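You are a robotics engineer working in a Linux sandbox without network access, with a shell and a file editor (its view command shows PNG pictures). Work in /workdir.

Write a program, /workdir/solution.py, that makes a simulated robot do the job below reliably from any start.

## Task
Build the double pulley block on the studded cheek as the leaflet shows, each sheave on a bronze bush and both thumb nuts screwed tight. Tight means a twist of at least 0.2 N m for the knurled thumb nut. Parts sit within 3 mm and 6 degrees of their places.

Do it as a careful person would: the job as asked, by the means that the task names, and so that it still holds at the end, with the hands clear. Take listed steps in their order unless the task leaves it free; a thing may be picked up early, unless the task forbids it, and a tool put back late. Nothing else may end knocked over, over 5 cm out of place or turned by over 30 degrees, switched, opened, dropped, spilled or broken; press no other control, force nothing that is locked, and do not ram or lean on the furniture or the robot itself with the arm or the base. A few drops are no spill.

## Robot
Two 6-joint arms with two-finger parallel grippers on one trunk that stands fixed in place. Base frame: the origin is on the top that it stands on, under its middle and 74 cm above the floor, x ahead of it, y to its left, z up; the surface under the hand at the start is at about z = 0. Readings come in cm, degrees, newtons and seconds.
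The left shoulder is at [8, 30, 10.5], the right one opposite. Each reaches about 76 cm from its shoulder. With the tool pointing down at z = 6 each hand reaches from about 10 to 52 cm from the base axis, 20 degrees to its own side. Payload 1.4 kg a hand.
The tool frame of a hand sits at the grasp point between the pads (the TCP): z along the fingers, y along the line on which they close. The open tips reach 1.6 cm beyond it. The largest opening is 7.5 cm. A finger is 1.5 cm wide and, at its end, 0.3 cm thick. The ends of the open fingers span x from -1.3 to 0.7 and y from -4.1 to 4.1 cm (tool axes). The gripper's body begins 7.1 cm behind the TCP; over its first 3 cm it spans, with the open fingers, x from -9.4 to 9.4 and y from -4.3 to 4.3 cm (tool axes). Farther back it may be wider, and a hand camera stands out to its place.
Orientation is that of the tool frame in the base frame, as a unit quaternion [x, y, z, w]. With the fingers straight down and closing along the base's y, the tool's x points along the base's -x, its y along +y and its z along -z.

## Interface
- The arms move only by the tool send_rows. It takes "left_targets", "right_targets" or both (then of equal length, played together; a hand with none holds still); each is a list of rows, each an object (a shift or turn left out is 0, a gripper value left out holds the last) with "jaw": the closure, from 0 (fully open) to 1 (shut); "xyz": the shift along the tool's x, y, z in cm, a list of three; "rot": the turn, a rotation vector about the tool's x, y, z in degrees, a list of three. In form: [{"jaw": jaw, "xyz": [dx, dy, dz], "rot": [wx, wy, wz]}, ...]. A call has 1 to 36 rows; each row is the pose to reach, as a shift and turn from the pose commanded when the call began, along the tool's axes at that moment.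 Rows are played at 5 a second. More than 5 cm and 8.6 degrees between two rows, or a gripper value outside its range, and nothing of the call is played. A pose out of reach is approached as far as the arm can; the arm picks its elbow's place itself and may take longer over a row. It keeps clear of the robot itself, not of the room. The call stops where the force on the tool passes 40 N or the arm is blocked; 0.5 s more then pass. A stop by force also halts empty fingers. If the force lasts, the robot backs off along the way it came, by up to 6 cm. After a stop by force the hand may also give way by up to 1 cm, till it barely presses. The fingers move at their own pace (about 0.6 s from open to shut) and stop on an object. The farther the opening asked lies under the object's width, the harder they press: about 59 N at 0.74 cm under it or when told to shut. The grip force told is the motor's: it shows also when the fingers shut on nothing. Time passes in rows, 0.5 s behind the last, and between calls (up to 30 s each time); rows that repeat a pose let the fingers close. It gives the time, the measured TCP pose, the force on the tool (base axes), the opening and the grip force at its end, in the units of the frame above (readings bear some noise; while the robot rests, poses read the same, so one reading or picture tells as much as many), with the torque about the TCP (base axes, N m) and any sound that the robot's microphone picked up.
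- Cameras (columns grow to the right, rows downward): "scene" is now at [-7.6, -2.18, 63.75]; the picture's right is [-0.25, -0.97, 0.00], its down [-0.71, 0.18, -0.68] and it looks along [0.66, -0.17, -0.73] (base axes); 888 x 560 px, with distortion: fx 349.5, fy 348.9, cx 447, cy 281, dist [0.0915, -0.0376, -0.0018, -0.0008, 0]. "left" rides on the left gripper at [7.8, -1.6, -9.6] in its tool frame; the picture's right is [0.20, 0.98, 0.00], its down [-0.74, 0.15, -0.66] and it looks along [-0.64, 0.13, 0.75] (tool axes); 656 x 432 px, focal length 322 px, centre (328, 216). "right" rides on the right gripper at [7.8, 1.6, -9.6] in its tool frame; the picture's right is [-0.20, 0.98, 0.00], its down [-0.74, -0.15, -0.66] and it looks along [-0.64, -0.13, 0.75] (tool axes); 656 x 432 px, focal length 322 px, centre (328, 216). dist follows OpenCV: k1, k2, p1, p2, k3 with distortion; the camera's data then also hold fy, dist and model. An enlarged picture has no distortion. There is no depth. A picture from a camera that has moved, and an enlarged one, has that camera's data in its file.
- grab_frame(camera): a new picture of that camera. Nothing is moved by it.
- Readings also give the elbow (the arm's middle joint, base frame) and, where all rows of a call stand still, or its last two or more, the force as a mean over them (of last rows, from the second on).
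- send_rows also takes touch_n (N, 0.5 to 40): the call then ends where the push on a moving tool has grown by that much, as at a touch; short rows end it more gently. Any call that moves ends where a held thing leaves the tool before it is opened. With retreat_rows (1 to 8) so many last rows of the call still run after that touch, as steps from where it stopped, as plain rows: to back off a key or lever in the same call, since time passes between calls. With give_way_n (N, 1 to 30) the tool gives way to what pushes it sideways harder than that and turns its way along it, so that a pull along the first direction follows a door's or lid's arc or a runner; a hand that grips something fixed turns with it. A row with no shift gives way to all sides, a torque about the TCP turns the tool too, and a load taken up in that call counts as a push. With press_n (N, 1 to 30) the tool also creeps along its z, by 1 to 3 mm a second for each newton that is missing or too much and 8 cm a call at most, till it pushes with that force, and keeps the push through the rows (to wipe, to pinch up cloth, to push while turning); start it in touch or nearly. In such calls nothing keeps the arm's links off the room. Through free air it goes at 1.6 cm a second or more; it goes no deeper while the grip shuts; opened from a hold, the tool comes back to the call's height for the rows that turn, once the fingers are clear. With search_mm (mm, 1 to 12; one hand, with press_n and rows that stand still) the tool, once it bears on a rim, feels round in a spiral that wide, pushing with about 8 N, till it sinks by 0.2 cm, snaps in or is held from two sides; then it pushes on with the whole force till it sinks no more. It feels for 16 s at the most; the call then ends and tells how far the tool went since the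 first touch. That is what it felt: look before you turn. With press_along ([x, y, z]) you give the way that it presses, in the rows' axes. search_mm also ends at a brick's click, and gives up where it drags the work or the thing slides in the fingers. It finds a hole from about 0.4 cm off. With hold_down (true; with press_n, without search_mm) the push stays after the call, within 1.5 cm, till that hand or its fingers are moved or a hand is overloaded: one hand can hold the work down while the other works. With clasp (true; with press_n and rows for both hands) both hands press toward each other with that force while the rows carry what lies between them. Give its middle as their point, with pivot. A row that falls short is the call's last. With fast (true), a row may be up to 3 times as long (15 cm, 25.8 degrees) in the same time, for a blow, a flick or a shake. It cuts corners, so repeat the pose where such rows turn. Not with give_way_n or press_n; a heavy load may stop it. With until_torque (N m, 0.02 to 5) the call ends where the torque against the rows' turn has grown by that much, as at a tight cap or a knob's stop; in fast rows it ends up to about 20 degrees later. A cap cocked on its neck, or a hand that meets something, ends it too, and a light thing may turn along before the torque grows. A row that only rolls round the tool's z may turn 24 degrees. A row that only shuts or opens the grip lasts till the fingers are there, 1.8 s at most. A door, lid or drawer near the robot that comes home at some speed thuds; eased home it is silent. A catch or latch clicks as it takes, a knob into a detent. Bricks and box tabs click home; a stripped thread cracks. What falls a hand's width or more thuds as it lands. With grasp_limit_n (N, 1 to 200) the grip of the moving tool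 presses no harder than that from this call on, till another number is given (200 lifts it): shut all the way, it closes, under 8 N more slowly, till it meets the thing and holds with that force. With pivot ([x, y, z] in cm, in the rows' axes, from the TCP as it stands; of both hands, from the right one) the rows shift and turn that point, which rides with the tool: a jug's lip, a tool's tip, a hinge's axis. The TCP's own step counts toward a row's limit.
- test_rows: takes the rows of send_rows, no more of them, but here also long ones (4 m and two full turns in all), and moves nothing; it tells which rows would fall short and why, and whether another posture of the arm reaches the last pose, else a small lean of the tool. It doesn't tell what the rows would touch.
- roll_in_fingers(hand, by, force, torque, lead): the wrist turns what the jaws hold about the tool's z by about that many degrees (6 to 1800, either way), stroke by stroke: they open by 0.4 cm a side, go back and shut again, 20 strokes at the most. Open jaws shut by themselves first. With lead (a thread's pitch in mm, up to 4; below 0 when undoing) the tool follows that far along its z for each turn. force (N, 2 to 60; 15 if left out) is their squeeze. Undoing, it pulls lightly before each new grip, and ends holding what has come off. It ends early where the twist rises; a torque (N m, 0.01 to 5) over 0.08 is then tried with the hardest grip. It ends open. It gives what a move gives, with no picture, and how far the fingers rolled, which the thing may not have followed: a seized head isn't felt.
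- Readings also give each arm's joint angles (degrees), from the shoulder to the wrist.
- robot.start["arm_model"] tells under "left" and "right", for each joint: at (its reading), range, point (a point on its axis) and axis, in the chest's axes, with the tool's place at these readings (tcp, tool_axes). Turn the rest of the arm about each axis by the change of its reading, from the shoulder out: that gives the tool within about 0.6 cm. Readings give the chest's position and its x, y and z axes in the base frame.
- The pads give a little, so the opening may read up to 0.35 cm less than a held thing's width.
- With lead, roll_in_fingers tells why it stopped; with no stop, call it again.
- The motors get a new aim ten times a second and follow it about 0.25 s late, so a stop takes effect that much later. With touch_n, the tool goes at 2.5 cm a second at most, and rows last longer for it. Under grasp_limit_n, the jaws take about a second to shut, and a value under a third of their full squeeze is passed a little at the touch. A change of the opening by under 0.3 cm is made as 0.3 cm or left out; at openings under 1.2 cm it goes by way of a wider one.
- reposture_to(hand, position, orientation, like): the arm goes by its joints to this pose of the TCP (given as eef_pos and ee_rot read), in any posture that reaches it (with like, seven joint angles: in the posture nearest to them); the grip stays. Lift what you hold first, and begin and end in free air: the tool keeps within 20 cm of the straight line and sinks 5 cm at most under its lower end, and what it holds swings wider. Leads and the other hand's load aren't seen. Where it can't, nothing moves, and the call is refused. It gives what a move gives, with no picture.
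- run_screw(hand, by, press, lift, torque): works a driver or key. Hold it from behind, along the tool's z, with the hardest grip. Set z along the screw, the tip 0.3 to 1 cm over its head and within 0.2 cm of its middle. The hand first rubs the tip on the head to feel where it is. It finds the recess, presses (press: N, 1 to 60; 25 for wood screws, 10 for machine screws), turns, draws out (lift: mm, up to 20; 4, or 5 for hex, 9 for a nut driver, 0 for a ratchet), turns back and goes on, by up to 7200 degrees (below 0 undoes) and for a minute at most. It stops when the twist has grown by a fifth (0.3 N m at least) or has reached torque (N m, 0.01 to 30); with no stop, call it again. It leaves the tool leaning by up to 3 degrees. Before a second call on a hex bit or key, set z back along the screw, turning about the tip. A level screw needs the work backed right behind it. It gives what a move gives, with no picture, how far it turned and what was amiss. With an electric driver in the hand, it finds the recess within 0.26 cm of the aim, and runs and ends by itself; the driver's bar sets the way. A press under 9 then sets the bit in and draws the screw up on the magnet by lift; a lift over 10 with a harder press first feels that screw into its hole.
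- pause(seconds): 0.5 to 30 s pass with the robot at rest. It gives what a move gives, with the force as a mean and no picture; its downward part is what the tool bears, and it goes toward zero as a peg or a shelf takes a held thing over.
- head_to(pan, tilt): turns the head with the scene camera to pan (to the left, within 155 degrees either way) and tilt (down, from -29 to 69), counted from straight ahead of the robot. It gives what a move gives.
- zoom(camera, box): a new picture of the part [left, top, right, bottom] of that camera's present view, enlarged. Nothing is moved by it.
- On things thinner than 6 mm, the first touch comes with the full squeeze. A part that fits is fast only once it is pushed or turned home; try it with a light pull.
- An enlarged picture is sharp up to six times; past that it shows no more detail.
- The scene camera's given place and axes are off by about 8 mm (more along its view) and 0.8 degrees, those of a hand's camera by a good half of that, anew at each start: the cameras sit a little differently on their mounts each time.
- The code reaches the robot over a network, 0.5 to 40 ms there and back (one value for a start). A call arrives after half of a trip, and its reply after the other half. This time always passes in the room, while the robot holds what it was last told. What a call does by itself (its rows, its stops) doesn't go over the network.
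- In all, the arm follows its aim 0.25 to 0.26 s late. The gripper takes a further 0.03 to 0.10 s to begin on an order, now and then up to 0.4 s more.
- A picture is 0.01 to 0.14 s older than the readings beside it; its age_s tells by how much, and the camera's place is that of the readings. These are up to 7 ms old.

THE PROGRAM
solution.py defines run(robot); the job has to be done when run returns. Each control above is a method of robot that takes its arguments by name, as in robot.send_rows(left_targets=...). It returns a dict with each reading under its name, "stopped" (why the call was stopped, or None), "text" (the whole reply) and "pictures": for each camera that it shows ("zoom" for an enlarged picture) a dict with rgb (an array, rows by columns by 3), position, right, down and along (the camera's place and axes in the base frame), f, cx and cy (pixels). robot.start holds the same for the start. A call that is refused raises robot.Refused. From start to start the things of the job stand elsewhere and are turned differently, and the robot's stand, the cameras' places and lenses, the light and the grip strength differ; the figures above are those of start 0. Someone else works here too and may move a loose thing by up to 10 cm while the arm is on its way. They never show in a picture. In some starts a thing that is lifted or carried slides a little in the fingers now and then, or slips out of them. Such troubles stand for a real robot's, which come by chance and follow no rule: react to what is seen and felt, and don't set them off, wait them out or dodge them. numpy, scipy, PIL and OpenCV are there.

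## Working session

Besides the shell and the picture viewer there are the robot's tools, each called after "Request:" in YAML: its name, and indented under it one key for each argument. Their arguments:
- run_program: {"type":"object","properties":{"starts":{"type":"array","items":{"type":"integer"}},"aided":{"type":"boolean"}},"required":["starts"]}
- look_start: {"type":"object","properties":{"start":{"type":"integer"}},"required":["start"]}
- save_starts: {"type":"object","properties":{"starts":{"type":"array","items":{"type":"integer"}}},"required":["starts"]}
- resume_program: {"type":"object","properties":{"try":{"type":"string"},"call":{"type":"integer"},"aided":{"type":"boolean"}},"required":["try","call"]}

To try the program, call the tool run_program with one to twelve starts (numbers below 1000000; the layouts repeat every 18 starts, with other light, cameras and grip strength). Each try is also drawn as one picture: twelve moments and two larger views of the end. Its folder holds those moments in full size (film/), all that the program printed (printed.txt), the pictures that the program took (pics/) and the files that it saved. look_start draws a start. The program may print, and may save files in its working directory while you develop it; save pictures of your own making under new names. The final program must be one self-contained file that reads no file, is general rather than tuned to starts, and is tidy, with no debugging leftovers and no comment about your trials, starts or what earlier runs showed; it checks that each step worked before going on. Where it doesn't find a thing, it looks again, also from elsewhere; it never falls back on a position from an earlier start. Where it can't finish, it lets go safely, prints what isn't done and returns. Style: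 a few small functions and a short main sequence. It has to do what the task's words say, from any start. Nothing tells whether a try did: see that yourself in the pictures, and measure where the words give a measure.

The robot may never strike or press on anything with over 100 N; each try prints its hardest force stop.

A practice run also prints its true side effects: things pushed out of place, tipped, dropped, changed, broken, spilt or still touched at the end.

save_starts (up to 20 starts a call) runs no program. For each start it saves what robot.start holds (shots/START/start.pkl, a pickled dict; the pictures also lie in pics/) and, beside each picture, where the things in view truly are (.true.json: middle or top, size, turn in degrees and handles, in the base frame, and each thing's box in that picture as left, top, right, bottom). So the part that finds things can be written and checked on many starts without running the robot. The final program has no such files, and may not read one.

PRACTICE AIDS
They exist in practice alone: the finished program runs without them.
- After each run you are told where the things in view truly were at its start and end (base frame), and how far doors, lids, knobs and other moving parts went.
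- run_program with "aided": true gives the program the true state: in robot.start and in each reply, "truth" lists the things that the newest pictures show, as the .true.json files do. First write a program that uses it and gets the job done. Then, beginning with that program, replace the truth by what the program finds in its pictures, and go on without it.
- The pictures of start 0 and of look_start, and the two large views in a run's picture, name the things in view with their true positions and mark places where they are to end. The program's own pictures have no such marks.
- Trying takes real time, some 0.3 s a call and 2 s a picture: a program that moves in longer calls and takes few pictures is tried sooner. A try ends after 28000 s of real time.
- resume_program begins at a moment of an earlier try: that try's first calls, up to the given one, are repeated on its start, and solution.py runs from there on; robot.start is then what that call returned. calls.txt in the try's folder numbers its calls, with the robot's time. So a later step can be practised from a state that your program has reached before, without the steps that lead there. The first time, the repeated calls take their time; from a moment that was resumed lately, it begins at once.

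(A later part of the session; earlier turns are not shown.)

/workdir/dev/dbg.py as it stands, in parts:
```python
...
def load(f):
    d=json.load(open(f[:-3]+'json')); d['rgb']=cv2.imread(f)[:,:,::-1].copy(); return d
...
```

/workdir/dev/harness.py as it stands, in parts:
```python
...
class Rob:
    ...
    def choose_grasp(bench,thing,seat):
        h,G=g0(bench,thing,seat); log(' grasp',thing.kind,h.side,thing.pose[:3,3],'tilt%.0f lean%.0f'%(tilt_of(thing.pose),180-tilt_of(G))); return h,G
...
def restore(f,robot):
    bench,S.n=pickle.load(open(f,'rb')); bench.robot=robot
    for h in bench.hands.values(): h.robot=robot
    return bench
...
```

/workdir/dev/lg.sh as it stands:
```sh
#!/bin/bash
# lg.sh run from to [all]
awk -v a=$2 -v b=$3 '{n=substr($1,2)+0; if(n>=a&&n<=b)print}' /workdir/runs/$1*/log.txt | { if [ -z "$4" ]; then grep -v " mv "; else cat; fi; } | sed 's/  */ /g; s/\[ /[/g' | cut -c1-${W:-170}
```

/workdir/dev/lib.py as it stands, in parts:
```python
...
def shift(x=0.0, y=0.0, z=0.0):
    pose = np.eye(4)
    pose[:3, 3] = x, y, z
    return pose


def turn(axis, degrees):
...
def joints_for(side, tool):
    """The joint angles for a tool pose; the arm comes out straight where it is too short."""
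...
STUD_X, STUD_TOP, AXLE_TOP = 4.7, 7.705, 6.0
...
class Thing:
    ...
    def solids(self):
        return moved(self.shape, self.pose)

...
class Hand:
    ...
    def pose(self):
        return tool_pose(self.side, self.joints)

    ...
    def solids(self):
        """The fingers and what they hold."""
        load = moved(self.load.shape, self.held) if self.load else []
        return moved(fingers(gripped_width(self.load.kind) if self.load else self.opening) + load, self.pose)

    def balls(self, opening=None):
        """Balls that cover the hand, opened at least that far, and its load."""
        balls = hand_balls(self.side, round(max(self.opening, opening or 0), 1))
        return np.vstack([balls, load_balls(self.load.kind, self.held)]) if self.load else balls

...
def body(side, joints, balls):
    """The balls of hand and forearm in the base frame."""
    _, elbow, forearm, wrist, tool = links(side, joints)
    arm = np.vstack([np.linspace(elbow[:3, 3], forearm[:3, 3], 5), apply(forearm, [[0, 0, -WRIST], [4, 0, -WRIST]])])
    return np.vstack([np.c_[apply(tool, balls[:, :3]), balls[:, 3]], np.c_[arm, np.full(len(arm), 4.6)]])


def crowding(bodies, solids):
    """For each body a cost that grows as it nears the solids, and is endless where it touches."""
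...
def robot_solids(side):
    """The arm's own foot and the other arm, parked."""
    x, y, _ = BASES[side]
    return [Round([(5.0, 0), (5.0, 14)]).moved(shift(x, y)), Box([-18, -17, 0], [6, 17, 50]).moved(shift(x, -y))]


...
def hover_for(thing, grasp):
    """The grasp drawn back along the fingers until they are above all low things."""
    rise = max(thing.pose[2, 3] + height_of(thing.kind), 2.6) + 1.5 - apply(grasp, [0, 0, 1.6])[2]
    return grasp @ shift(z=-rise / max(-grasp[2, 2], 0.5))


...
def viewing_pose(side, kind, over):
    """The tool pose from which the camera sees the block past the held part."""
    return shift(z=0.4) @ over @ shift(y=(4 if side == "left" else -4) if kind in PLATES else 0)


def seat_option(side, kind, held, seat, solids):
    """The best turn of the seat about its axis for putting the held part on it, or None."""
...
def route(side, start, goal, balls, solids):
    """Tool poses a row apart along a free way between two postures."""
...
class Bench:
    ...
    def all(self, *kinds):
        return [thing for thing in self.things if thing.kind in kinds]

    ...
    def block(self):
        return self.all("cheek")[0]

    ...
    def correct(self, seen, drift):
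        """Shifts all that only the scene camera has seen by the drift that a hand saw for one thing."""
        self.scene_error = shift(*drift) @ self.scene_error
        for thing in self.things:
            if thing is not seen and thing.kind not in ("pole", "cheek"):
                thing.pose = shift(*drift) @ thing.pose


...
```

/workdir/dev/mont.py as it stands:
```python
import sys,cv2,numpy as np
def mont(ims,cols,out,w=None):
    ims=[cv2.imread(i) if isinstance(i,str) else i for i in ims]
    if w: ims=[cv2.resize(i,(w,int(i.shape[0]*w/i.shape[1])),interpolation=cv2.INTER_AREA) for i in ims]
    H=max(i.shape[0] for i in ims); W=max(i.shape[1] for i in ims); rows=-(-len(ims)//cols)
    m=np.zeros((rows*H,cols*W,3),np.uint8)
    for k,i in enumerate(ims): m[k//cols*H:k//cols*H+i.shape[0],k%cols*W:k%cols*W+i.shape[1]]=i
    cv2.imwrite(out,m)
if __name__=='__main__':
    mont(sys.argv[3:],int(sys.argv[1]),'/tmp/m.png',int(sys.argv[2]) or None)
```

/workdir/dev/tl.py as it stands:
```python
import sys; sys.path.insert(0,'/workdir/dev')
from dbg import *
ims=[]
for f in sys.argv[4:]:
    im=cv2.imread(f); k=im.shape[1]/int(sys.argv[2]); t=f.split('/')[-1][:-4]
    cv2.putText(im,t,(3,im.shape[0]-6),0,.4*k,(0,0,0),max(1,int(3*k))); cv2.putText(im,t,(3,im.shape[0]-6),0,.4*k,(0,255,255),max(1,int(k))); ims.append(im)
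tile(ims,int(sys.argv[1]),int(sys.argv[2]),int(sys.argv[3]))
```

```bash
cd /workdir; dev/lg.sh 025_start14 300 470 | head -70
```

```text
[304 437] glance q0.50 [0.01 0.13] off [-0.18 0.02 2.87] REL r sheave -0.03 0.00 0.19
[307 438] glance q0.69 [-0.03 -0. ] off [-0.03 -0.01 2.93] REL r sheave -0.12 0.02 0.07
[312 446] hold sheave q0.64 [-0. -0. 0. 0.02 0.05 -0.01] op 5.19
[313 446] see r cheek q0.81 [0.08 -0.08 0.07 0.1 -0.13 0.15] z0.01 tilt0.5 true[-1.04 0.52] REL r sheave -0.02 0.08 -0.01
[317 449] glance q0.74 [-0.1 -0.01] off [0.05 -0.08 2.92] REL r sheave 0.04 0.09 0.01
[322 454] see r cheek q0.74 [0.05 -0.12 0.04 -0.53 0.34 0.23] z0.04 tilt0.7 true[-0.98 0.66] 
[323 454] seat sheave q0.82 dz -0.05
[323 454] CHECKPOINT 5 real 665 cpu 216 [0. 0. 1. 0.9 3.6 0.4] [-0.2 -0.5 0.7 -2. -2.2 4.3]
[323 454] STEP 5 putting on a spacer
[323 454] grasp spacer right [20. -16.59 0. ] tilt0 lean0
[325 461] see r spacer q0.29 [0. 0. 0. 0. 0. 0.] z0.00 tilt0.0 true[1. -3.01] 
[325 461] SETBACK the spacer is not where it was < attempt add_part pick sight
[350 470] SORT le(55,-41,0.0)0 ra(30,-56,0.0)0 st(45,-34,0.0)0 ch(23,-0,0.0)112 ho(30,-56,1.8)0 to(40,-59,1.8)149 nu(38,-44,0.0)136 bu(44,-19,0.0)122 wa(45,-37,2.2)119 sp
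[350 470] grasp spacer right [19.99 -16.6 0. ] tilt0 lean0
[352 502] see r spacer q0.32 [0. 0. 0. 0. 0. 0.] z0.00 tilt0.0 true[1.01 -3. ] 
[352 502] SETBACK the spacer is not where it was < attempt add_part pick sight
[377 511] SORT le(55,-41,0.0)0 ra(30,-56,0.0)0 st(45,-34,0.0)0 ch(23,-0,0.0)113 ho(30,-56,1.8)0 to(40,-59,1.8)151 nu(38,-44,0.0)137 bu(44,-19,0.0)122 wa(45,-37,2.2)118 sp
[377 511] grasp spacer right [19.99 -16.6 0. ] tilt0 lean0
[379 547] see r spacer q0.38 [0. 0. 0. 0. 0. 0.] z0.00 tilt0.0 true[1.01 -3. ] 
[379 547] SETBACK the spacer is not where it was < attempt add_part pick sight
[404 556] SORT le(55,-41,0.0)0 ra(30,-56,0.0)0 st(45,-34,0.0)0 ch(23,-0,0.0)112 ho(30,-56,1.8)0 to(40,-59,1.8)150 nu(38,-44,0.0)135 bu(44,-19,0.0)123 wa(45,-37,2.2)120 sp
[404 556] grasp spacer right [19.99 -16.6 0. ] tilt0 lean0
[407 594] see r spacer q0.30 [0. 0. 0. 0. 0. 0.] z0.00 tilt0.0 true[1.01 -3. ] 
[407 594] SETBACK the spacer is not where it was < attempt add_part pick sight
[432 604] SORT le(55,-41,0.0)0 ra(30,-56,0.0)0 st(45,-34,0.0)0 ch(23,-0,0.0)112 ho(30,-56,1.8)0 to(40,-59,1.8)150 nu(38,-44,0.0)140 bu(44,-19,0.0)123 wa(45,-37,2.2)121 sp
[432 604] grasp spacer right [19.99 -16.6 0. ] tilt0 lean0
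[434 637] see r spacer q0.29 [0. 0. 0. 0. 0. 0.] z0.00 tilt0.0 true[1.01 -3. ] 
[434 637] SETBACK the spacer is not where it was < attempt add_part pick sight
[459 646] SORT le(55,-41,0.0)0 ra(30,-56,0.0)0 st(45,-34,0.0)0 ch(23,-0,0.0)112 ho(30,-56,1.8)0 to(40,-59,1.8)150 nu(38,-44,0.0)135 bu(44,-19,0.0)123 wa(45,-37,2.2)119 sp
[459 646] grasp spacer right [19.99 -16.6 0. ] tilt0 lean0
[461 678] see r spacer q0.31 [0. 0. 0. 0. 0. 0.] z0.00 tilt0.0 true[1.01 -3. ] 
[461 678] SETBACK the spacer is not where it was < attempt add_part pick sight
[464 686] PRINT Not done: putting on a spacer, putting on a spacer, putting on a hook plate, putting on a bush, putting on a sheave, putting on a spacer, putting on a spa
```

```bash
cd /workdir; W=420 dev/lg.sh 025_start14 0 300 | grep -E "SORT|see|grasp|SETBACK|STEP" | cut -c1-400 | head -60; python3 - <<'E'
import json,glob
for f in glob.glob('/workdir/shots/14/pics/*scene*.true.json')+glob.glob('/workdir/shots/14/*scene*.true.json'):
    d=json.load(open(f)); print(f); print(str(d)[:1500])
E
```

```text
[3 10] STEP 0 finding the parts
[26 10] SORT le(51,-42,0.0)0 ch(4,-51,0.0)112 to(36,-60,1.8)149 st(42,-35,0.0)80 sh(55,-12,0.0)135 nu(35,-46,0.0)135 bu(41,-20,0.0)124 wa(42,-38,2.2)122 bu(15,-14,0.0)117 sp(17,-18,0.0)115 sp(34,-10,0.0)111 sp(22,-20,0.0)107 sp(43,3,0.0)98
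[28 49] SORT le(51,-42,0.0)0 ch(4,-51,0.0)112 to(36,-60,1.8)149 st(42,-35,0.0)80 wa(42,-38,2.2)139 sh(55,-12,0.0)135 nu(35,-46,0.0)135 bu(41,-20,0.0)124 bu(15,-14,0.0)117 sp(17,-18,0.0)115 sp(34,-10,0.0)111 sp(22,-20,0.0)107 sp(43,3,0.0)98
[28 49] SORT le(51,-42,0.0)0 ch(4,-51,0.0)112 to(36,-60,1.8)149 st(42,-35,0.0)80 wa(42,-38,2.2)139 wa(43,-33,1.6 T44)137 sh(55,-12,0.0)135 nu(35,-46,0.0)135 bu(41,-20,0.0)124 bu(15,-14,0.0)117 sp(17,-18,0.0)115 sp(34,-10,0.0)111 sp(22,-20,0.0)107 sp(43,3,0.0)98
[51 58] SORT le(51,-42,0.0)0 ch(4,-51,0.0)112 to(36,-60,1.8)149 st(42,-35,0.0)80 wa(42,-38,2.2)139 nu(35,-46,0.0)138 wa(43,-33,1.6 T44)137 sh(55,-12,0.0)136 bu(41,-20,0.0)124 bu(15,-14,0.0)117 sp(17,-18,0.0)115 sp(34,-10,0.0)111 sp(22,-20,0.0)107 sp(43,3,0.0)98
[180 214] SORT le(51,-42,0.0)0 ch(4,-51,0.0)112 to(36,-60,1.8)149 st(42,-35,0.0)80 wa(42,-38,2.2)139 nu(35,-46,0.0)138 wa(43,-33,1.6 T44)137 sh(55,-12,0.0)136 bu(41,-20,0.0)124 bu(15,-14,0.0)117 sh(52,-14,0.0)115 sp(17,-18,0.0)115 sp(34,-10,0.0)111 sp(22,-20,0.0)107 sp(43,3,0.0)98
[195 256] SORT le(51,-42,0.0)0 ch(4,-51,0.0)112 ho(26,-58,1.8)96 ra(26,-58,0.0)0 to(36,-60,1.8)149 st(42,-35,0.0)80 nu(34,-45,0.0)140 wa(42,-38,2.2)139 wa(43,-33,1.6 T44)137 sh(55,-12,0.0)136 bu(41,-20,0.0)124 bu(15,-14,0.0)117 sh(52,-14,0.0)115 sp(17,-18,0.0)115 sp(34,-10,0.0)111 sp(22,-20,0.0)107 sp(43,3,0.0)98
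[207 283] SORT le(51,-42,0.0)0 ch(4,-51,0.0)112 ho(26,-58,1.8)96 ra(26,-58,0.0)0 to(36,-60,1.8)149 st(42,-35,0.0)80 nu(34,-45,0.0)140 wa(42,-38,2.2)139 wa(43,-33,1.6 T44)137 nu(21,-58,0.0)137 sh(55,-12,0.0)136 bu(41,-20,0.0)124 bu(15,-14,0.0)117 sh(52,-14,0.0)115 sp(17,-18,0.0)115 sp(34,-10,0.0)111 sp(22,-20,0.0)107 sp(43,3,0.0)98
[207 283] STEP 1 placing the cheek
[207 283] grasp cheek right [4.42 -50.98 0. ] tilt0 lean0
[209 289] see r cheek q0.80 [0. -0.73 0.06 0.15 -0.02 -4.24] z0.06 tilt0.2 true[-1.12 0.21] 
[209 289] grasp cheek right [4.42 -51.71 0.06] tilt0 lean0
[211 292] see r cheek q0.79 [-0.01 -0.12 -0.03 -0.1 -0.02 -0.04] z0.03 tilt0.1 true[-1.12 0.33] 
[212 292] see r cheek q0.79 [-0.01 -0.01 -0.01 -0.02 0.03 0.03] z0.02 tilt0.0 true[-1.11 0.34] 
[226 313] see r cheek q0.78 [-0.28 -0.26 0.02 -0.24 2.06 0.7 ] z-0.10 tilt2.0 true[-0.16 0.53] 
[226 313] STEP 2 measuring the cheek
[230 329] see l cheek q0.79 [-0.79 0.78 0.01 -0.51 -0.65 4.14] z-0.09 tilt1.4 true[0.63 -0.25] 
[232 332] see l cheek q0.78 [0.62 0.61 0.1 0.94 -1.13 2.16] z0.01 tilt0.5 true[0.02 -0.86] 
[234 336] see l cheek q0.79 [-0.01 -0.05 -0.05 -0.29 -0.17 -1. ] z-0.03 tilt0.2 true[0.02 -0.81] 
[236 340] see l cheek q0.79 [0.04 -0.24 -0.02 -0.42 0.09 0.14] z-0.05 tilt0.3 true[-0.01 -0.57] 
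[238 344] see l cheek q0.73 [-0.15 0.17 0.09 0.19 0.07 -0.18] z0.03 tilt0.2 true[0.13 -0.74] 
[241 360] see r cheek q0.81 [0.09 -1.17 -0.07 -0.01 1.63 -4.71] z-0.03 tilt1.8 true[0.04 0.43] 
[243 362] see r cheek q0.80 [0.46 -0.36 -0.05 0.1 -0.44 2.71] z-0.08 tilt1.4 true[-0.42 0.79] 
[245 366] see r cheek q0.80 [0.37 -0.18 -0.02 -0.36 -0.58 -0.54] z-0.10 tilt0.8 true[-0.79 0.97] 
[247 371] see r cheek q0.79 [0.41 0.29 -0.08 0.28 -0.45 0.35] z-0.18 tilt0.3 true[-1.2 0.69] 
[249 375] see r cheek q0.79 [-0.08 -0.24 0.08 0. 0.04 0.04] z-0.10 tilt0.4 true[-1.12 0.93] 
[249 375] STEP 3 putting on a bush
[249 375] grasp bush right [15.2 -14.45 0. ] tilt0 lean0
[251 381] see r bush q0.81 [-0.04 0.32 -0.26 -0.18 0.02 0.11] z-0.26 tilt0.2 true[-1.06 0.74] 
[253 382] see r bush q0.82 [-0.01 0.07 0.08 -0.16 -0.02 0.12] z-0.18 tilt0.3 true[-1.05 0.67] 
[261 391] see r cheek q0.81 [-0.14 0.42 0.1 0.07 0.03 0.52] z-0.00 tilt0.4 true[-0.98 0.51] REL r bush -0.05 0.10 -0.05
[265 393] see r cheek q0.82 [0.04 0.04 -0.01 -0.02 -0.06 -0.12] z-0.01 tilt0.4 true[-1.03 0.48] REL r bush 0.04 0.03 -0.07
[273 402] see r cheek q0.75 [-0.01 -0.06 0.05 -0.03 -0.01 -0.15] z0.04 tilt0.3 true[-1.01 0.55] 
[274 402] STEP 4 putting on a sheave
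[274 402] grasp sheave right [52.1 -14.38 0. ] tilt0 lean12
[276 409] see r sheave q0.81 [3.23 1.65 -0.1 -0.22 0.39 0.04] z-0.10 tilt0.5 true[-1.03 1.13] 
[276 409] grasp sheave right [55.33 -12.73 -0.1 ] tilt0 lean18
[278 411] see r sheave q0.82 [-0.02 0.22 -0.05 -0.17 -0.36 0.04] z-0.15 tilt0.4 true[-1.01 0.9 ] 
[280 412] see r sheave q0.81 [-0.02 -0. 0.07 0. -0.06 -0.15] z-0.08 tilt0.4 true[-0.99 0.91] 
[291 427] see r cheek q0.76 [-0.13 0.05 -0.07 0.32 0.05 0.07] z-0.04 tilt0.5 true[-0.88 0.51] REL r sheave -0.10 0.12 0.07
[297 431] see r cheek q0.82 [0.1 -0.06 -0.03 -0.06 0.02 -0.19] z-0.06 tilt0.5 true[-0.98 0.57] REL r sheave -0.02 0.09 -0.00
/workdir/shots/14/pics/000_scene.true.json
{'time_s': 0.0, 'things': [{'name': 'studded cheek', 'centre': [3.3, -51.5, 3.9], 'size': [12.8, 5.9, 7.7], 'yaw': 156.0, 'tilt': 0, 'foot_top_z': [0.0, 7.7], 'box': [600, 292, 648, 363]}, {'name': 'hook plate', 'centre': [27.6, -62.9, 2.2], 'size': [19.7, 5.9, 0.8], 'yaw': -93.0, 'tilt': 0, 'foot_top_z': [1.8, 2.6], 'box': [546, 215, 615, 249]}, {'name': 'top cheek', 'centre': [35.7, -60.3, 2.2], 'size': [12.8, 5.9, 0.8], 'yaw': -90.0, 'tilt': 0, 'foot_top_z': [1.8, 2.6], 'box': [544, 205, 572, 228]}, {'name': 'bronze bush', 'centre': [39.9, -19.8, 0.9], 'size': [1.8, 1.7, 1.8], 'yaw': 167.0, 'tilt': 0, 'foot_top_z': [0.0, 1.8], 'box': [397, 263, 405, 273]}, {'name': 'rope sheave', 'centre': [13.8, -39.7, 0.8], 'size': [5.3, 5.3, 1.6], 'yaw': -28.0, 'tilt': 0, 'foot_top_z': [0.0, 1.7], 'box': [547, 307, 553, 319]}, {'name': 'steel spacer', 'centre': [21.0, -19.6, 0.9], 'size': [1.6, 1.6, 1.8], 'yaw': -21.0, 'tilt': 0, 'foot_top_z': [0.0, 1.8], 'box': [435, 325, 443, 336]}, {'name': 'steel spacer', 'centre': [15.8, -17.8, 0.9], 'size': [1.6, 1.6, 1.8], 'yaw': 103.0, 'tilt': 0, 'foot_top_z':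 [0.0, 1.8], 'box': [440, 350, 448, 361]}, {'name': 'bronze bush', 'centre': [14.1, -13.4, 0.9], 'size': [1.8, 1.7, 1.8], 'yaw': 77.0, 'tilt': 0, 'foot_top_z': [0.0, 1.8], 'box': [423, 368, 433, 380]}, {'name': 'rope sheave', 'centre': [54.3, -11.6, 0.8], 'size': [5.3, 5.3, 1.6], 'yaw': 11.0, 'tilt': 0, 'foot_top_z': [0.0, 1.7], 'box': [333, 231, 357, 251]}, {'name': 'steel spacer', 'centre
```

```bash
cd /workdir; W=150 dev/lg.sh 025_start0 425 530 | grep -v SORT | head -60; echo; W=200 dev/lg.sh 025_start17 250 300 all | grep -v SORT | head -30
```

```text
[426 586] glance q0.42 [0. 0.] off [4.7 -0.06 8.08] REL r washer -0.42 -0.32 0.50
[433 595] hold washer q0.77 [-0.01 -0. 0.01 -0.08 -0.16 0.01] op 2.12
[434 595] see r cheek q0.51 [0.23 -0.54 0.08 -2.95 -0.93 0.16] z-0.31 tilt8.3 true[-0.72 1.51] REL r washer -0.53 -0.64 0.53
[441 602] glance q0.41 [0. 0.] off [4.86 -0.02 8.25] REL r washer -0.39 -0.60 0.55
[446 605] glance q0.41 [0. 0.] off [4.66 -0.02 8.07] REL r washer -0.46 -0.55 0.57
[453 614] hold washer q0.72 [0.01 0.01 -0.02 -0.25 0.09 -0.03] op 2.12
[454 614] see r cheek q0.52 [0.37 -0.17 -0. -1.34 -3.4 0.82] z-0.31 tilt10.9 true[-1.09 1.68] REL r washer -0.94 -0.62 0.64
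[457 617] glance q0.45 [0. 0.] off [4.7 -0.05 8.02] REL r washer -0.83 -0.63 0.75
[463 626] hold washer q0.75 [-0.02 -0.01 0.03 0.01 -0.39 -0.01] op 2.12
[464 626] see r cheek q0.53 [-0.02 -0.07 0.03 -0.26 1.52 -1.02] z-0.28 tilt10.4 true[-1.07 1.75] REL r washer -0.67 -0.73 0.68
[471 632] glance q0.49 [0.02 -0.06] off [4.85 0.08 8.18] REL r washer -0.72 -0.78 0.76
[477 636] glance q0.48 [-0.12 0.02] off [4.8 -0.03 8.01] REL r washer -0.76 -0.73 0.71
[479 637] glance q0.46 [-0.06 0.08] off [4.79 -0.03 8.01] REL r washer -0.76 -0.73 0.71
[483 645] SETBACK the washer does not go on < attempt add_part put_on thread_on
[514 657] hold washer q0.79 [0.02 0. -0.02 0.31 0.31 0.02] op 2.12
[517 694] see r cheek q0.60 [0.36 -0.62 -0.05 -1.04 1.39 -0.65] z-0.05 tilt1.7 true[-0.28 0.5 ] REL r washer 0.05 -0.18 0.07
[520 698] hold washer q0.72 [0. 0. -0. -0.07 0.05 -0. ] op 2.12
[521 698] see r cheek q0.60 [0.67 -0.87 -0.31 -3.62 -2.76 1.19] z-0.36 tilt4.9 true[-0.95 1.37] REL r washer -0.36 -0.38 0.34
[528 705] glance q0.45 [0. 0.] off [4.66 -0.07 7.92] REL r washer -0.30 -0.40 0.46

[250 374] mv r 1 [49.93 -27.22 6.1 ] miss [-0.11 0.11 0.07 -0.17 -0.08 -0.04] F [-1.7, 0.2, -1.4] Mz 0.05 op 7.09 settle
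[251 375] mv r 1 [50.14 -27.33 6.37] miss [0.1 0. 0.33 -0.03 -0.4 -0.27] F [-3.7, 1.1, -0.5] Mz -0.02 op 7.09 settle
[252 375] mv r 1 [50.18 -27.3 6.25] miss [0.14 0.03 0.21 -0.08 -0.5 -0.16] F [-0.5, -1.0, -0.2] Mz 0.03 op 7.09 settle
[253 376] mv r 1 [50.07 -27.39 5.9 ] miss [0.03 -0.06 -0.13 -0.01 0.13 0.22] F [-2.0, -0.1, 0.1] Mz -0.05 op 7.09 settle
[254 376] see r hook plate q0.73 [-0.04 0.01 -0.01 -0.17 0.25 -0.03] z2.16 tilt0.8 true[-0.38 1.04] 
[255 378] mv r 1 [50.36 -27.65 4.09] miss [-0.02 0.06 0.22 0.19 0.11 -0.07] F [1.1, 0.4, 0.7] Mz -0.01 op 7.09 pick
[256 378] mv r 1 [50.39 -27.78 3.47] miss [0.02 -0.07 -0.09 0.19 0.1 -0.22] F [1.2, 0.5, 1.6] Mz 0.01 op 7.09 settle
[257 379] mv r 1 [50.25 -27.7 3.14] miss [-0.13 0.01 -0.43 0.1 0.28 0.17] F [5.9, 0.7, 1.7] Mz 0.04 op 7.09 settle
[258 380] mv r 1 [50.24 -27.64 3.27] miss [-0.14 0.07 -0.3 0.04 0.43 0.16] F [1.6, 0.1, 0.2] Mz 0.06 op 7.09 settle
[259 380] mv r 1 [50.46 -27.69 3.7 ] miss [0.08 0.02 0.13 0.15 -0.24 0.05] F [1.1, 0.4, 0.1] Mz 0.05 op 7.09 settle
[260 381] mv r 1 [50.35 -27.8 3.66] miss [-0.03 -0.09 0.09 -0.23 0.04 0. ] F [-2.1, -0.3, -1.1] Mz 0.06 op 7.09 settle
[261 383] mv r 2 [50.42 -27.77 3.66] miss [0.07 0.03 -0. 0.23 -0.1 -0.19] F [-1.6, -0.6, 0.4] Mz 0.03 op 5.86 pick
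[262 384] mv r 1 [49.78 -27.72 4.14] miss [-0.6 -0.01 -0.82 -0.2 1.64 0.06] F [-6.4, -0.4, -4.5] Mz 0.01 op 5.86 pick
[263 384] mv r 1 [49.88 -27.4 4.95] miss [-0.13 -0.09 -1.08 -0.27 1.41 0.07] F [-11.3, -1.6, -7.9] Mz 0.08 op 5.86 settle
[264 385] mv r 1 [50.12 -27.27 6.22] miss [0.11 0.04 0.19 0.01 -0.31 0.2 ] F [2.0, -0.7, -5.0] Mz 0.0 op 5.86 settle
[265 385] hold hook plate q0.75 [0.04 -0.01 -0.01 0.09 -0.24 -0.58] op 5.86
[265 385] SETBACK there is no free way for the arm < attempt add_part put_on travel drive route
[266 405] mv l 2 [13.43 39.38 11.88] miss [-0.02 -0.03 -0.04 -0.05 0.09 0.15] F [0.3, 0.4, 0.5] Mz 0.05 op 3.67 clear_hands
[267 406] mv r 1 [50.03 -27.14 10.83] miss [-0.09 0.13 0.17 0.02 -0.26 0.02] F [-6.0, -0.6, -6.9] Mz 0.06 op 5.86 lift
[268 413] mv r 34 [10.01 -45.48 11.59] miss [-0.16 0.55 -0.71 1.88 -1.71 -0.47] F [0.8, -0.1, -3.8] Mz -0.07 op 5.86 drive
[269 414] mv r 1 [10.14 -45.78 12.01] miss [-0.02 0.24 -0.29 0.67 -0.16 0.15] F [-2.3, 0.9, -7.1] Mz 0.03 op 5.86 settle
[293 414] hold hook plate q0.65 [-0. -0.01 0.06 -0.17 0.09 0.08] op 5.86
[295 457] mv r 51 [16.11 1.38 8.3 ] miss [0.31 -0.95 -1.87 -3.14 0.08 0.29] F [0.1, -0.3, -2.7] Mz 0.02 op 5.86 drive
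[296 458] mv r 1 [15.92 1.93 9.41] miss [0.12 -0.4 -0.77 -1.41 0.29 -0.13] F [0.9, 5.7, -3.6] Mz 0.01 op 5.86 settle
[297 458] mv r 1 [15.64 2.29 10.31] miss [-0.16 -0.04 0.14 0.04 -0.25 0. ] F [0.2, -0.1, -4.8] Mz 0.02 op 5.86 settle
[298 458] see r cheek q0.65 [1.89 0.41 0.58 0.38 0.02 -1.18] z0.58 tilt0.4 true[-1.22 0.94] REL r hook_plate -0.02 0.15 -0.05 yaw -0.3
[299 460] mv r 1 [17.44 2.9 11.21] miss [-0.18 0.2 0.48 1.07 -0.21 -0.19] F [-3.9, -7.4, -7.0] Mz -0.06 op 5.86 settle
[300 461] mv r 1 [17.54 2.73 10.73] miss [-0.08 0.03 -0. -0.33 0.13 0.14] F [-2.6, -4.1, -7.7] Mz 0.04 op 5.86 settle
```

```bash
cd /workdir; W=150 dev/lg.sh 025_start0 395 427 | grep -v SORT | head -20; ls runs/025_start0/d04*.jpg | tr '\n' ' '; python3 dev/tl.py 2 656 432 runs/025_start0/d0434.jpg runs/025_start0/d0517.jpg runs/025_start0/d0521.jpg runs/025_start0/d0441.jpg
```

```text
[400 552] glance q0.43 [0. 0.] off [-0. -0.03 8.01] REL r top_cheek 0.09 -0.02 0.11 yaw 0.1
[406 557] see r cheek q0.71 [-0. 0.04 0.06 0.3 0.79 -0.15] z0.05 tilt0.7 true[-0.02 0.15] 
[407 557] seat top cheek q0.83 dz -0.02
[407 557] CHECKPOINT 13 real 608 cpu 128 [-0.1 -0.3 1.2 1. 0.4 -4. ] [0. -0.1 0.1 0. -0.1 1.6]
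[407 557] STEP 13 putting on a washer
[407 557] grasp washer right [46.65 -7.33 2.2 ] tilt0 lean0
[409 567] see r washer q0.69 [-0.09 0.33 0.04 -0.36 -0.05 0.01] z2.24 tilt0.4 true[-0.06 0.01] 
[410 567] see r washer q0.82 [-0. 0.02 -0.02 -0. 0.14 0.01] z2.22 tilt0.4 true[-0.06 -0.01] 
[417 573] hold washer q0.79 [-0.18 -0.02 0.05 1.45 -0.57 0. ] op 2.16
[419 580] see r cheek q0.63 [0.11 -0.27 -0.19 -2.24 -1.12 0.2 ] z-0.14 tilt2.3 true[-0.13 0.41] REL r washer -0.17 -0.26 0.15
[422 583] hold washer q0.74 [0.01 0. 0.03 -0.18 0.1 -0. ] op 2.16
[423 583] see r cheek q0.59 [0.36 -0.55 -0.25 -2.81 -0.85 0.73] z-0.39 tilt5.2 true[-0.49 0.97] REL r washer -0.37 -0.43 0.38
[426 586] glance q0.42 [0. 0.] off [4.7 -0.06 8.08] REL r washer -0.42 -0.32 0.50
runs/025_start0/d0400.jpg runs/025_start0/d0406.jpg runs/025_start0/d0407.jpg runs/025_start0/d0409.jpg runs/025_start0/d0410.jpg runs/025_start0/d0417.jpg runs/025_start0/d0419.jpg runs/025_start0/d0422.jpg runs/025_start0/d0423.jpg runs/025_start0/d0426.jpg runs/025_start0/d0433.jpg runs/025_start0/d0434.jpg runs/025_start0/d0441.jpg runs/025_start0/d0446.jpg runs/025_start0/d0453.jpg runs/025_start0/d0454.jpg runs/025_start0/d0457.jpg runs/025_start0/d0463.jpg runs/025_start0/d0464.jpg runs/025_start0/d0471.jpg runs/025_start0/d0477.jpg runs/025_start0/d0479.jpg 
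```

View /tmp/m.png

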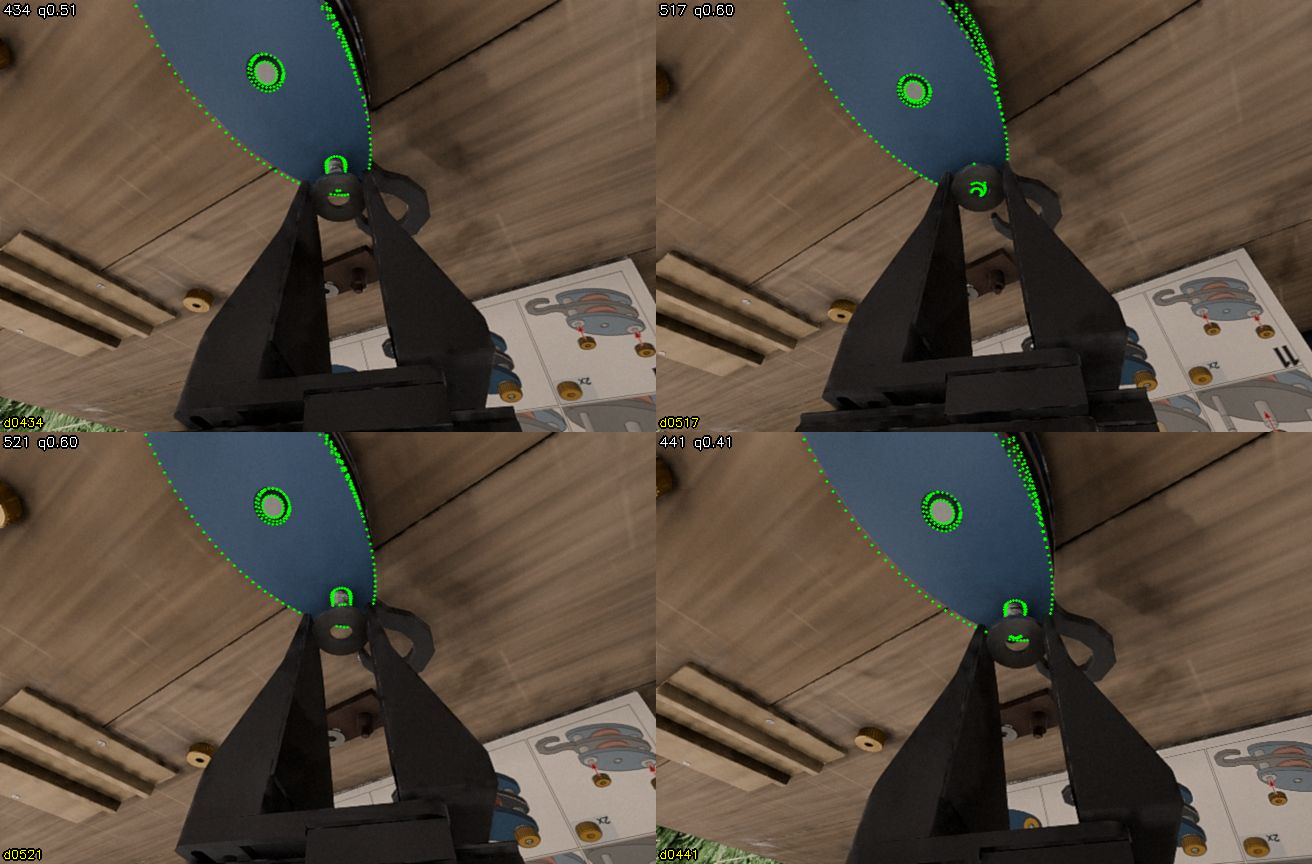

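```bash
cd /workdir
cat > dev/t24.py <<'E'
from harness import *
B=restore('/workdir/runs/025_start17/cp_7.pkl',None)
th=B.all('hook plate')[0]; seat=shift(0,0,2.6)
hand,local=choose_grasp(B,th,B.block.pose@seat)
hov=hover_for(th,th.pose@local); print(hand.side,hov[:3,3],joints_for(hand.side,hov))
hand.load=th; hand.held=inv(local); hand.opening=5.9
yaw=seat_option(hand.side,th.kind,hand.held,B.block.pose@seat,B.solids(th))
over=B.block.pose@shift(z=STUD_TOP+.5-2.6)@seat@turn('z',yaw)@inv(hand.held); goal=viewing_pose(hand.side,th.kind,over)
print(goal[:3,3],joints_for(hand.side,goal))
for nm,P in (('start',hov),('up',shift(z=2)@hov),('up4',shift(z=4)@hov),('goal',goal)):
    b=body(hand.side,joints_for(hand.side,P),hand.balls())
    print(nm,[(t.kind,round(float(crowding([b],t.solids)[0]),2)) for t in B.things if t is not th and crowding([b],t.solids)[0]>0], crowding([b],robot_solids(hand.side)))
t=time.time()
try: print(len(route(hand.side,joints_for(hand.side,hov),joints_for(hand.side,goal),hand.balls(),B.solids(th))))
except Trouble as e: print(e)
print(time.time()-t)
E
OMP_NUM_THREADS=1 PYTHONPATH=dev python3 dev/t24.py; cat dev/dbg.py; ls dev/t1[0-4].py | xargs grep -l pick_options
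```

```text
import sys; sys.path.insert(0,'/workdir/dev')
import numpy as np, cv2, pickle, json, time
from lib import *
from mont import mont
np.set_printoptions(precision=2, suppress=True, linewidth=170)
NAMES={'studded cheek':'cheek','hook plate':'hook plate','top cheek':'top cheek','bronze bush':'bush','rope sheave':'sheave','steel spacer':'spacer','thick washer':'washer','knurled thumb nut':'nut','pulley leaflet':'leaflet'}
def true_pose(t):
    T=shift(t['centre'][0],t['centre'][1],t['foot_top_z'][0])@turn('z',t['yaw'])
    if 'hook' in t['name']: T=T@shift(-3.37)
    return T
def true_things(s):
    from lay import layout
    return [(NAMES[t['name']],true_pose(t),t) for t in layout(s%18)]
def overlay(view,solids,blockers=(),k=1,crop=True,text=None,im=None,col=(0,255,0)):
    if im is None: im=cv2.resize(view.rgb[:,:,::-1],None,fx=k,fy=k,interpolation=cv2.INTER_CUBIC)
    P,_=outline(solids,view.eye,blockers); P=P[view.shows(P)]
    uv=(view.pixels(P)+.5)*k-.5
    for u in uv: cv2.circle(im,tuple(np.rint(u*16).astype(int).tolist()),13,col,-1,cv2.LINE_AA,4)
    if crop and len(uv):
        lo=np.maximum(uv.min(0)-25,0).astype(int); hi=(uv.max(0)+25).astype(int); im=im[lo[1]:hi[1],lo[0]:hi[0]].copy()
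    if text: cv2.putText(im,text,(3,14),cv2.FONT_HERSHEY_SIMPLEX,.45,(0,0,0),3); cv2.putText(im,text,(3,14),cv2.FONT_HERSHEY_SIMPLEX,.45,(255,255,255),1)
    return im
def load(f):
    d=json.load(open(f[:-3]+'json')); d['rgb']=cv2.imread(f)[:,:,::-1].copy(); return d
def tile(ims,cols,w=300,h=None,out='/tmp/m.png'):
    h=h or w; o=[]
    for i in ims:
        k=min(w/i.shape[1],h/i.shape[0]); c=np.zeros((h,w,3),np.uint8); j=cv2.resize(i,None,fx=k,fy=k,interpolation=cv2.INTER_AREA if k<1 else cv2.INTER_CUBIC)[:h,:w]; c[:j.shape[0],:j.shape[1]]=j; o.append(c)
    mont(o,cols,out)
def fake_things(s,noise=0.):
    TH=true_things(s); rng=np.random.default_rng(s); out=[]
    if s%18==8 and sum(k=='washer' for k,_,_ in TH)==1:
        W=[t for k,t,_ in TH if k=='washer'][0]; L=[t for k,t,_ in TH if k=='leaflet'][0]
        TH.append(('washer',shift(*(L[:3,0]*4.6))@shift(0,0,-1.4)@W,{'tilt':44,'centre':[0,0,1.6]}))
    L=[t for k,t,_ in TH if k=='leaflet'][0]; W=sorted([t for k,t,_ in TH if k=='washer'],key=lambda t:-t[2,3])
    d=W[1][:3,3]-W[0][:3,3]; u=L[:3,0]*np.sign(d@L[:3,0]); S=shift(*(W[0][:3,3]+3*u)[:2])@turn('z',np.degrees(np.arctan2(u[1],u[0])))
    for k,T,t in TH:
        if k=='leaflet': T=T@shift(0,-9.65)
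        if k=='washer' and t['tilt']>20: T=shift(T[0,3],T[1,3],1.6)@turn('z',yaw_of(S))@turn('y',-44)@shift(z=-.125)
        elif k=='washer': T[2,3]=2.2 if T[2,3]>2 else .8
        elif k in PLATES[1:]: T[2,3]=1.8
        else: T[2,3]=0
        out.append(Thing(k,T))
        if k=='hook plate': out.append(Thing('rack',shift(z=-1.8)@T))
    out.append(Thing('stand',S))
    e=rng.normal(0,noise,2)
    for t in out: t.pose=shift(*e)@t.pose
    return out+[Thing('pole',np.eye(4))]
STEPS=[('bush',0,.8),('sheave',0,.8),('spacer',1,.8),('spacer',-1,.8),('hook plate',0,2.6),('bush',0,3.4),('sheave',0,3.4),('spacer',1,3.4),('spacer',-1,3.4),('top cheek',0,5.2),('washer',1,6),('washer',-1,6),('nut',1,7),('nut',-1,7)]Traceback (most recent call last):
  File "/workdir/dev/t24.py", line 1, in <module>
    from harness import *
  File "/workdir/dev/harness.py", line 4, in <module>
    import lib, dbg, re, traceback, inspect
  File "/workdir/dev/lib.py", line 12, in <module>
    import cv2
ModuleNotFoundError: No module named 'cv2'
```

```bash
cd /workdir; OMP_NUM_THREADS=1 python3 dev/t24.py; cat dev/t8.py | head -40
```

```text
right [ 52.32 -26.08   5.67] [  4.06  45.44  55.71 -19.21  -8.92 -47.57]
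[21.07 11.51 10.81] [71.22 42.27 49.25 -0.67 11.82 91.34]
start [] [0.]
up [] [0.]
up4 [] [0.]
goal [('cheek', 0.0)] [inf]
there is no free way for the arm
14.042894124984741
from harness import *
B=restore('/workdir/runs/014_start0/cp_4.pkl',None)
t=B.all('bush')[0]; print(t.pose[:3,3], B.all('leaflet')[0].pose[:3,3])
o=pick_options(t,B.solids(t)); print(len(o),[(round(c,1),s) for c,s,_ in o[:10]])
for x in B.things: print(x.kind,x.pose[:3,3],yaw_of(x.pose),tilt_of(x.pose))
```

```bash
cd /workdir; cat >> dev/t24.py <<'E'
E
sed -i 's/^t=time.time()/print(yaw,B.block.pose,JOINT_RANGES[3]); S_=B.block.pose@seat\nfor y in (0,180):\n    low=S_@turn("z",y)@inv(hand.held); ov=shift(z=8.205-S_[2,3])@low\n    print([joints_for("right",p).round(1) for p in (low,ov,viewing_pose("right",th.kind,ov))])\nsys.exit()\nt=time.time()/' dev/t24.py; OMP_NUM_THREADS=1 python3 dev/t24.py; python3 - <<'E'
import pickle
d=pickle.load(open('/workdir/shots/0/start.pkl','rb'))
for j in d['arm_model']['left']['joints'] if 'joints' in d['arm_model']['left'] else d['arm_model']['left']: print(j)
E
```

```text
right [ 52.32 -26.08   5.67] [  4.06  45.44  55.71 -19.21  -8.92 -47.57]
[21.07 11.51 10.81] [71.22 42.27 49.25 -0.67 11.82 91.34]
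start [] [0.]
up [] [0.]
up4 [] [0.]
goal [('cheek', 0.0)] [inf]
180 [[ 0.95  0.3   0.   19.56]
 [-0.3   0.95  0.01  7.69]
 [ 0.   -0.01  1.    0.83]
 [ 0.    0.    0.    1.  ]] [-178   -2]
[array([ 69.6,  30.4,  82.2, -22.6, -12.2, -87. ]), array([ 69.6,  29.7,  72.4, -12.1, -12.2, -87. ]), array([ 69.2,  20.1,  85.2, -15.4, -12.2, -86.6])]
[array([ 71.1,  30.6,  81.9, -21.6,  11.8,  91.5]), array([ 71.1,  29.9,  72.1, -11.1,  11.8,  91.5]), array([71.2, 41.5, 52.5, -3.1, 11.8, 91.4])]
at
range
point
axis
slides
tcp
tool_axes
```

```bash
cd /workdir; grep -E "see . cheek|STEP" runs/025_start17/log.txt | sed 's/  */ /g; s/\[ /[/g' | cut -c1-110 | sed -n 12,48p; python3 - <<'E'
import pickle
d=pickle.load(open('/workdir/shots/0/start.pkl','rb'))
print(d['arm_model']['left']['range'], d['arm_model']['left']['at'])
E
```

```text
[62 107] see l cheek q0.72 [-0.23 0.08 0.03 -0.1 -0.04 -0.08] z0.78 tilt0.2 true[-1.52 -0.29] 
[66 124] see r cheek q0.84 [-0.17 -0.51 -0.29 0.93 0.47 1. ] z0.49 tilt0.9 true[-1.34 0.22] 
[68 130] see r cheek q0.77 [0.06 0.57 0.2 -0.3 -0.37 -1.14] z0.69 tilt0.5 true[-1.4 -0.36] 
[70 136] see r cheek q0.79 [-0.11 -0.35 -0.06 0.27 0.22 -0.02] z0.63 tilt0.8 true[-1.29 -0. ] 
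[72 140] see r cheek q0.84 [0.06 0.04 0. -0.41 0.01 -0.02] z0.63 tilt0.4 true[-1.35 -0.05] 
[74 144] see r cheek q0.81 [-0.02 -0.45 0.08 0.16 0.31 -0.51] z0.71 tilt0.7 true[-1.33 0.4 ] 
[74 144] STEP 3 putting on a bush
[121 219] see r cheek q0.81 [1.29 0.22 0.52 0.48 0.28 -0.69] z0.52 tilt0.6 true[-1.18 0.39] REL r bush 0.07 0.
[127 223] see r cheek q0.78 [0.13 -0.14 0.07 0.03 0.11 -0.35] z0.58 tilt0.6 true[-1.31 0.53] REL r bush 0.08 0
[136 232] see r cheek q0.76 [-0.14 -0.1 0.1 -0.15 -0.08 0.02] z0.68 tilt0.5 true[-1.16 0.63] 
[137 232] STEP 4 putting on a sheave
[152 251] see r cheek q0.74 [0.04 -0.32 -0.04 -0.04 0.11 -0.38] z0.64 tilt0.5 true[-1.2 0.95] REL r sheave 0.0
[158 256] see r cheek q0.78 [-0.05 0.06 0.08 0.08 -0.11 0.13] z0.72 tilt0.5 true[-1.14 0.89] REL r sheave 0.02
[170 266] see r cheek q0.73 [0.01 -0.19 -0.01 -0.24 -0.11 -0.01] z0.71 tilt0.2 true[-1.07 1.03] 
[171 266] STEP 5 putting on a spacer
[190 300] see l cheek q0.73 [0.47 1.31 0.16 -0.24 -0.33 0.9 ] z0.87 tilt0.2 true[-1.54 -0.28] REL l spacer 0.0
[194 302] see l cheek q0.73 [0.16 0. -0.03 0.04 0.09 0.21] z0.84 tilt0.1 true[-1.7 -0.28] REL l spacer -0.01 0
[204 313] see l cheek q0.72 [-0.05 -0. -0.01 0.07 -0.06 0.05] z0.83 tilt0.1 true[-1.6 -0.24] 
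[205 313] STEP 6 putting on a spacer
[223 337] see l cheek q0.73 [0.08 -0.08 0.04 -0.74 0.14 -0.32] z0.87 tilt0.7 true[-1.68 -0.16] REL l spacer 0.
[226 338] see l cheek q0.73 [0. 0.06 -0.02 -0.02 0.17 0.12] z0.86 tilt0.8 true[-1.69 -0.22] REL l spacer -0.03
[237 350] see l cheek q0.67 [-0.08 0.09 -0.02 0.14 -0.19 -0.5 ] z0.83 tilt0.6 true[-1.66 -0.29] 
[238 350] STEP 7 putting on a hook plate
[298 458] see r cheek q0.65 [1.89 0.41 0.58 0.38 0.02 -1.18] z0.58 tilt0.4 true[-1.22 0.94] REL r hook_plate -
[302 461] see r cheek q0.70 [0.2 -0.06 -0. -0.38 -0.04 -0.29] z0.58 tilt0.0 true[-1.41 1. ] REL r hook_plate 0
[336 488] see r cheek q0.72 [0.08 0.02 0.19 1.09 0.34 -0.09] z0.77 tilt1.1 true[-1.31 0.83] 
[337 488] STEP 8 putting on a bush
[358 521] see l cheek q0.61 [0.23 1.17 0.04 -0.44 0.06 0.52] z0.81 tilt0.8 true[-1.54 -0.34] REL l bush 0.15 -
[363 524] see l cheek q0.58 [0.15 -0.05 -0.04 -0.09 -0.07 0.31] z0.77 tilt0.7 true[-1.69 -0.29] REL l bush 0.1
[372 533] see l cheek q0.62 [-0.11 0.02 0.04 -0.14 0.06 -0.08] z0.81 tilt0.6 true[-1.54 -0.29] 
[373 533] STEP 9 putting on a sheave
[391 568] see r cheek q0.64 [-0.6 -0.96 -0.04 0.66 0.72 0.03] z0.77 tilt1.5 true[-0.94 0.67] REL r sheave 0.18
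[398 574] see r cheek q0.63 [0.11 0.06 0.01 0.01 -0.67 -0.36] z0.78 tilt1.2 true[-1.05 0.6 ] REL r sheave 0.07
[415 587] see r cheek q0.66 [0.06 -0.14 -0.07 -0.34 0.23 -0.29] z0.72 tilt1.0 true[-1.13 0.82] 
[416 587] STEP 10 putting on a spacer
[439 613] see r cheek q0.67 [-0.05 -0.03 -0.12 -0.05 0.19 -0.13] z0.60 tilt1.1 true[-1.08 0.85] REL r spacer 0
[442 615] see r cheek q0.67 [-0.04 0.03 0.08 0.07 0.12 0.07] z0.68 tilt1.2 true[-1.03 0.81] REL r spacer 0.15 
[[-148.0, 173.0], [-88.0, 118.0], [0.0, 0.0], [2.0, 175.0], [-88.0, 88.0], [2.0, 178.0], [-118.0, 118.0]] [0.4, 25.18, 0.0, 75.76, 79.75, 89.78, 0.42]
```

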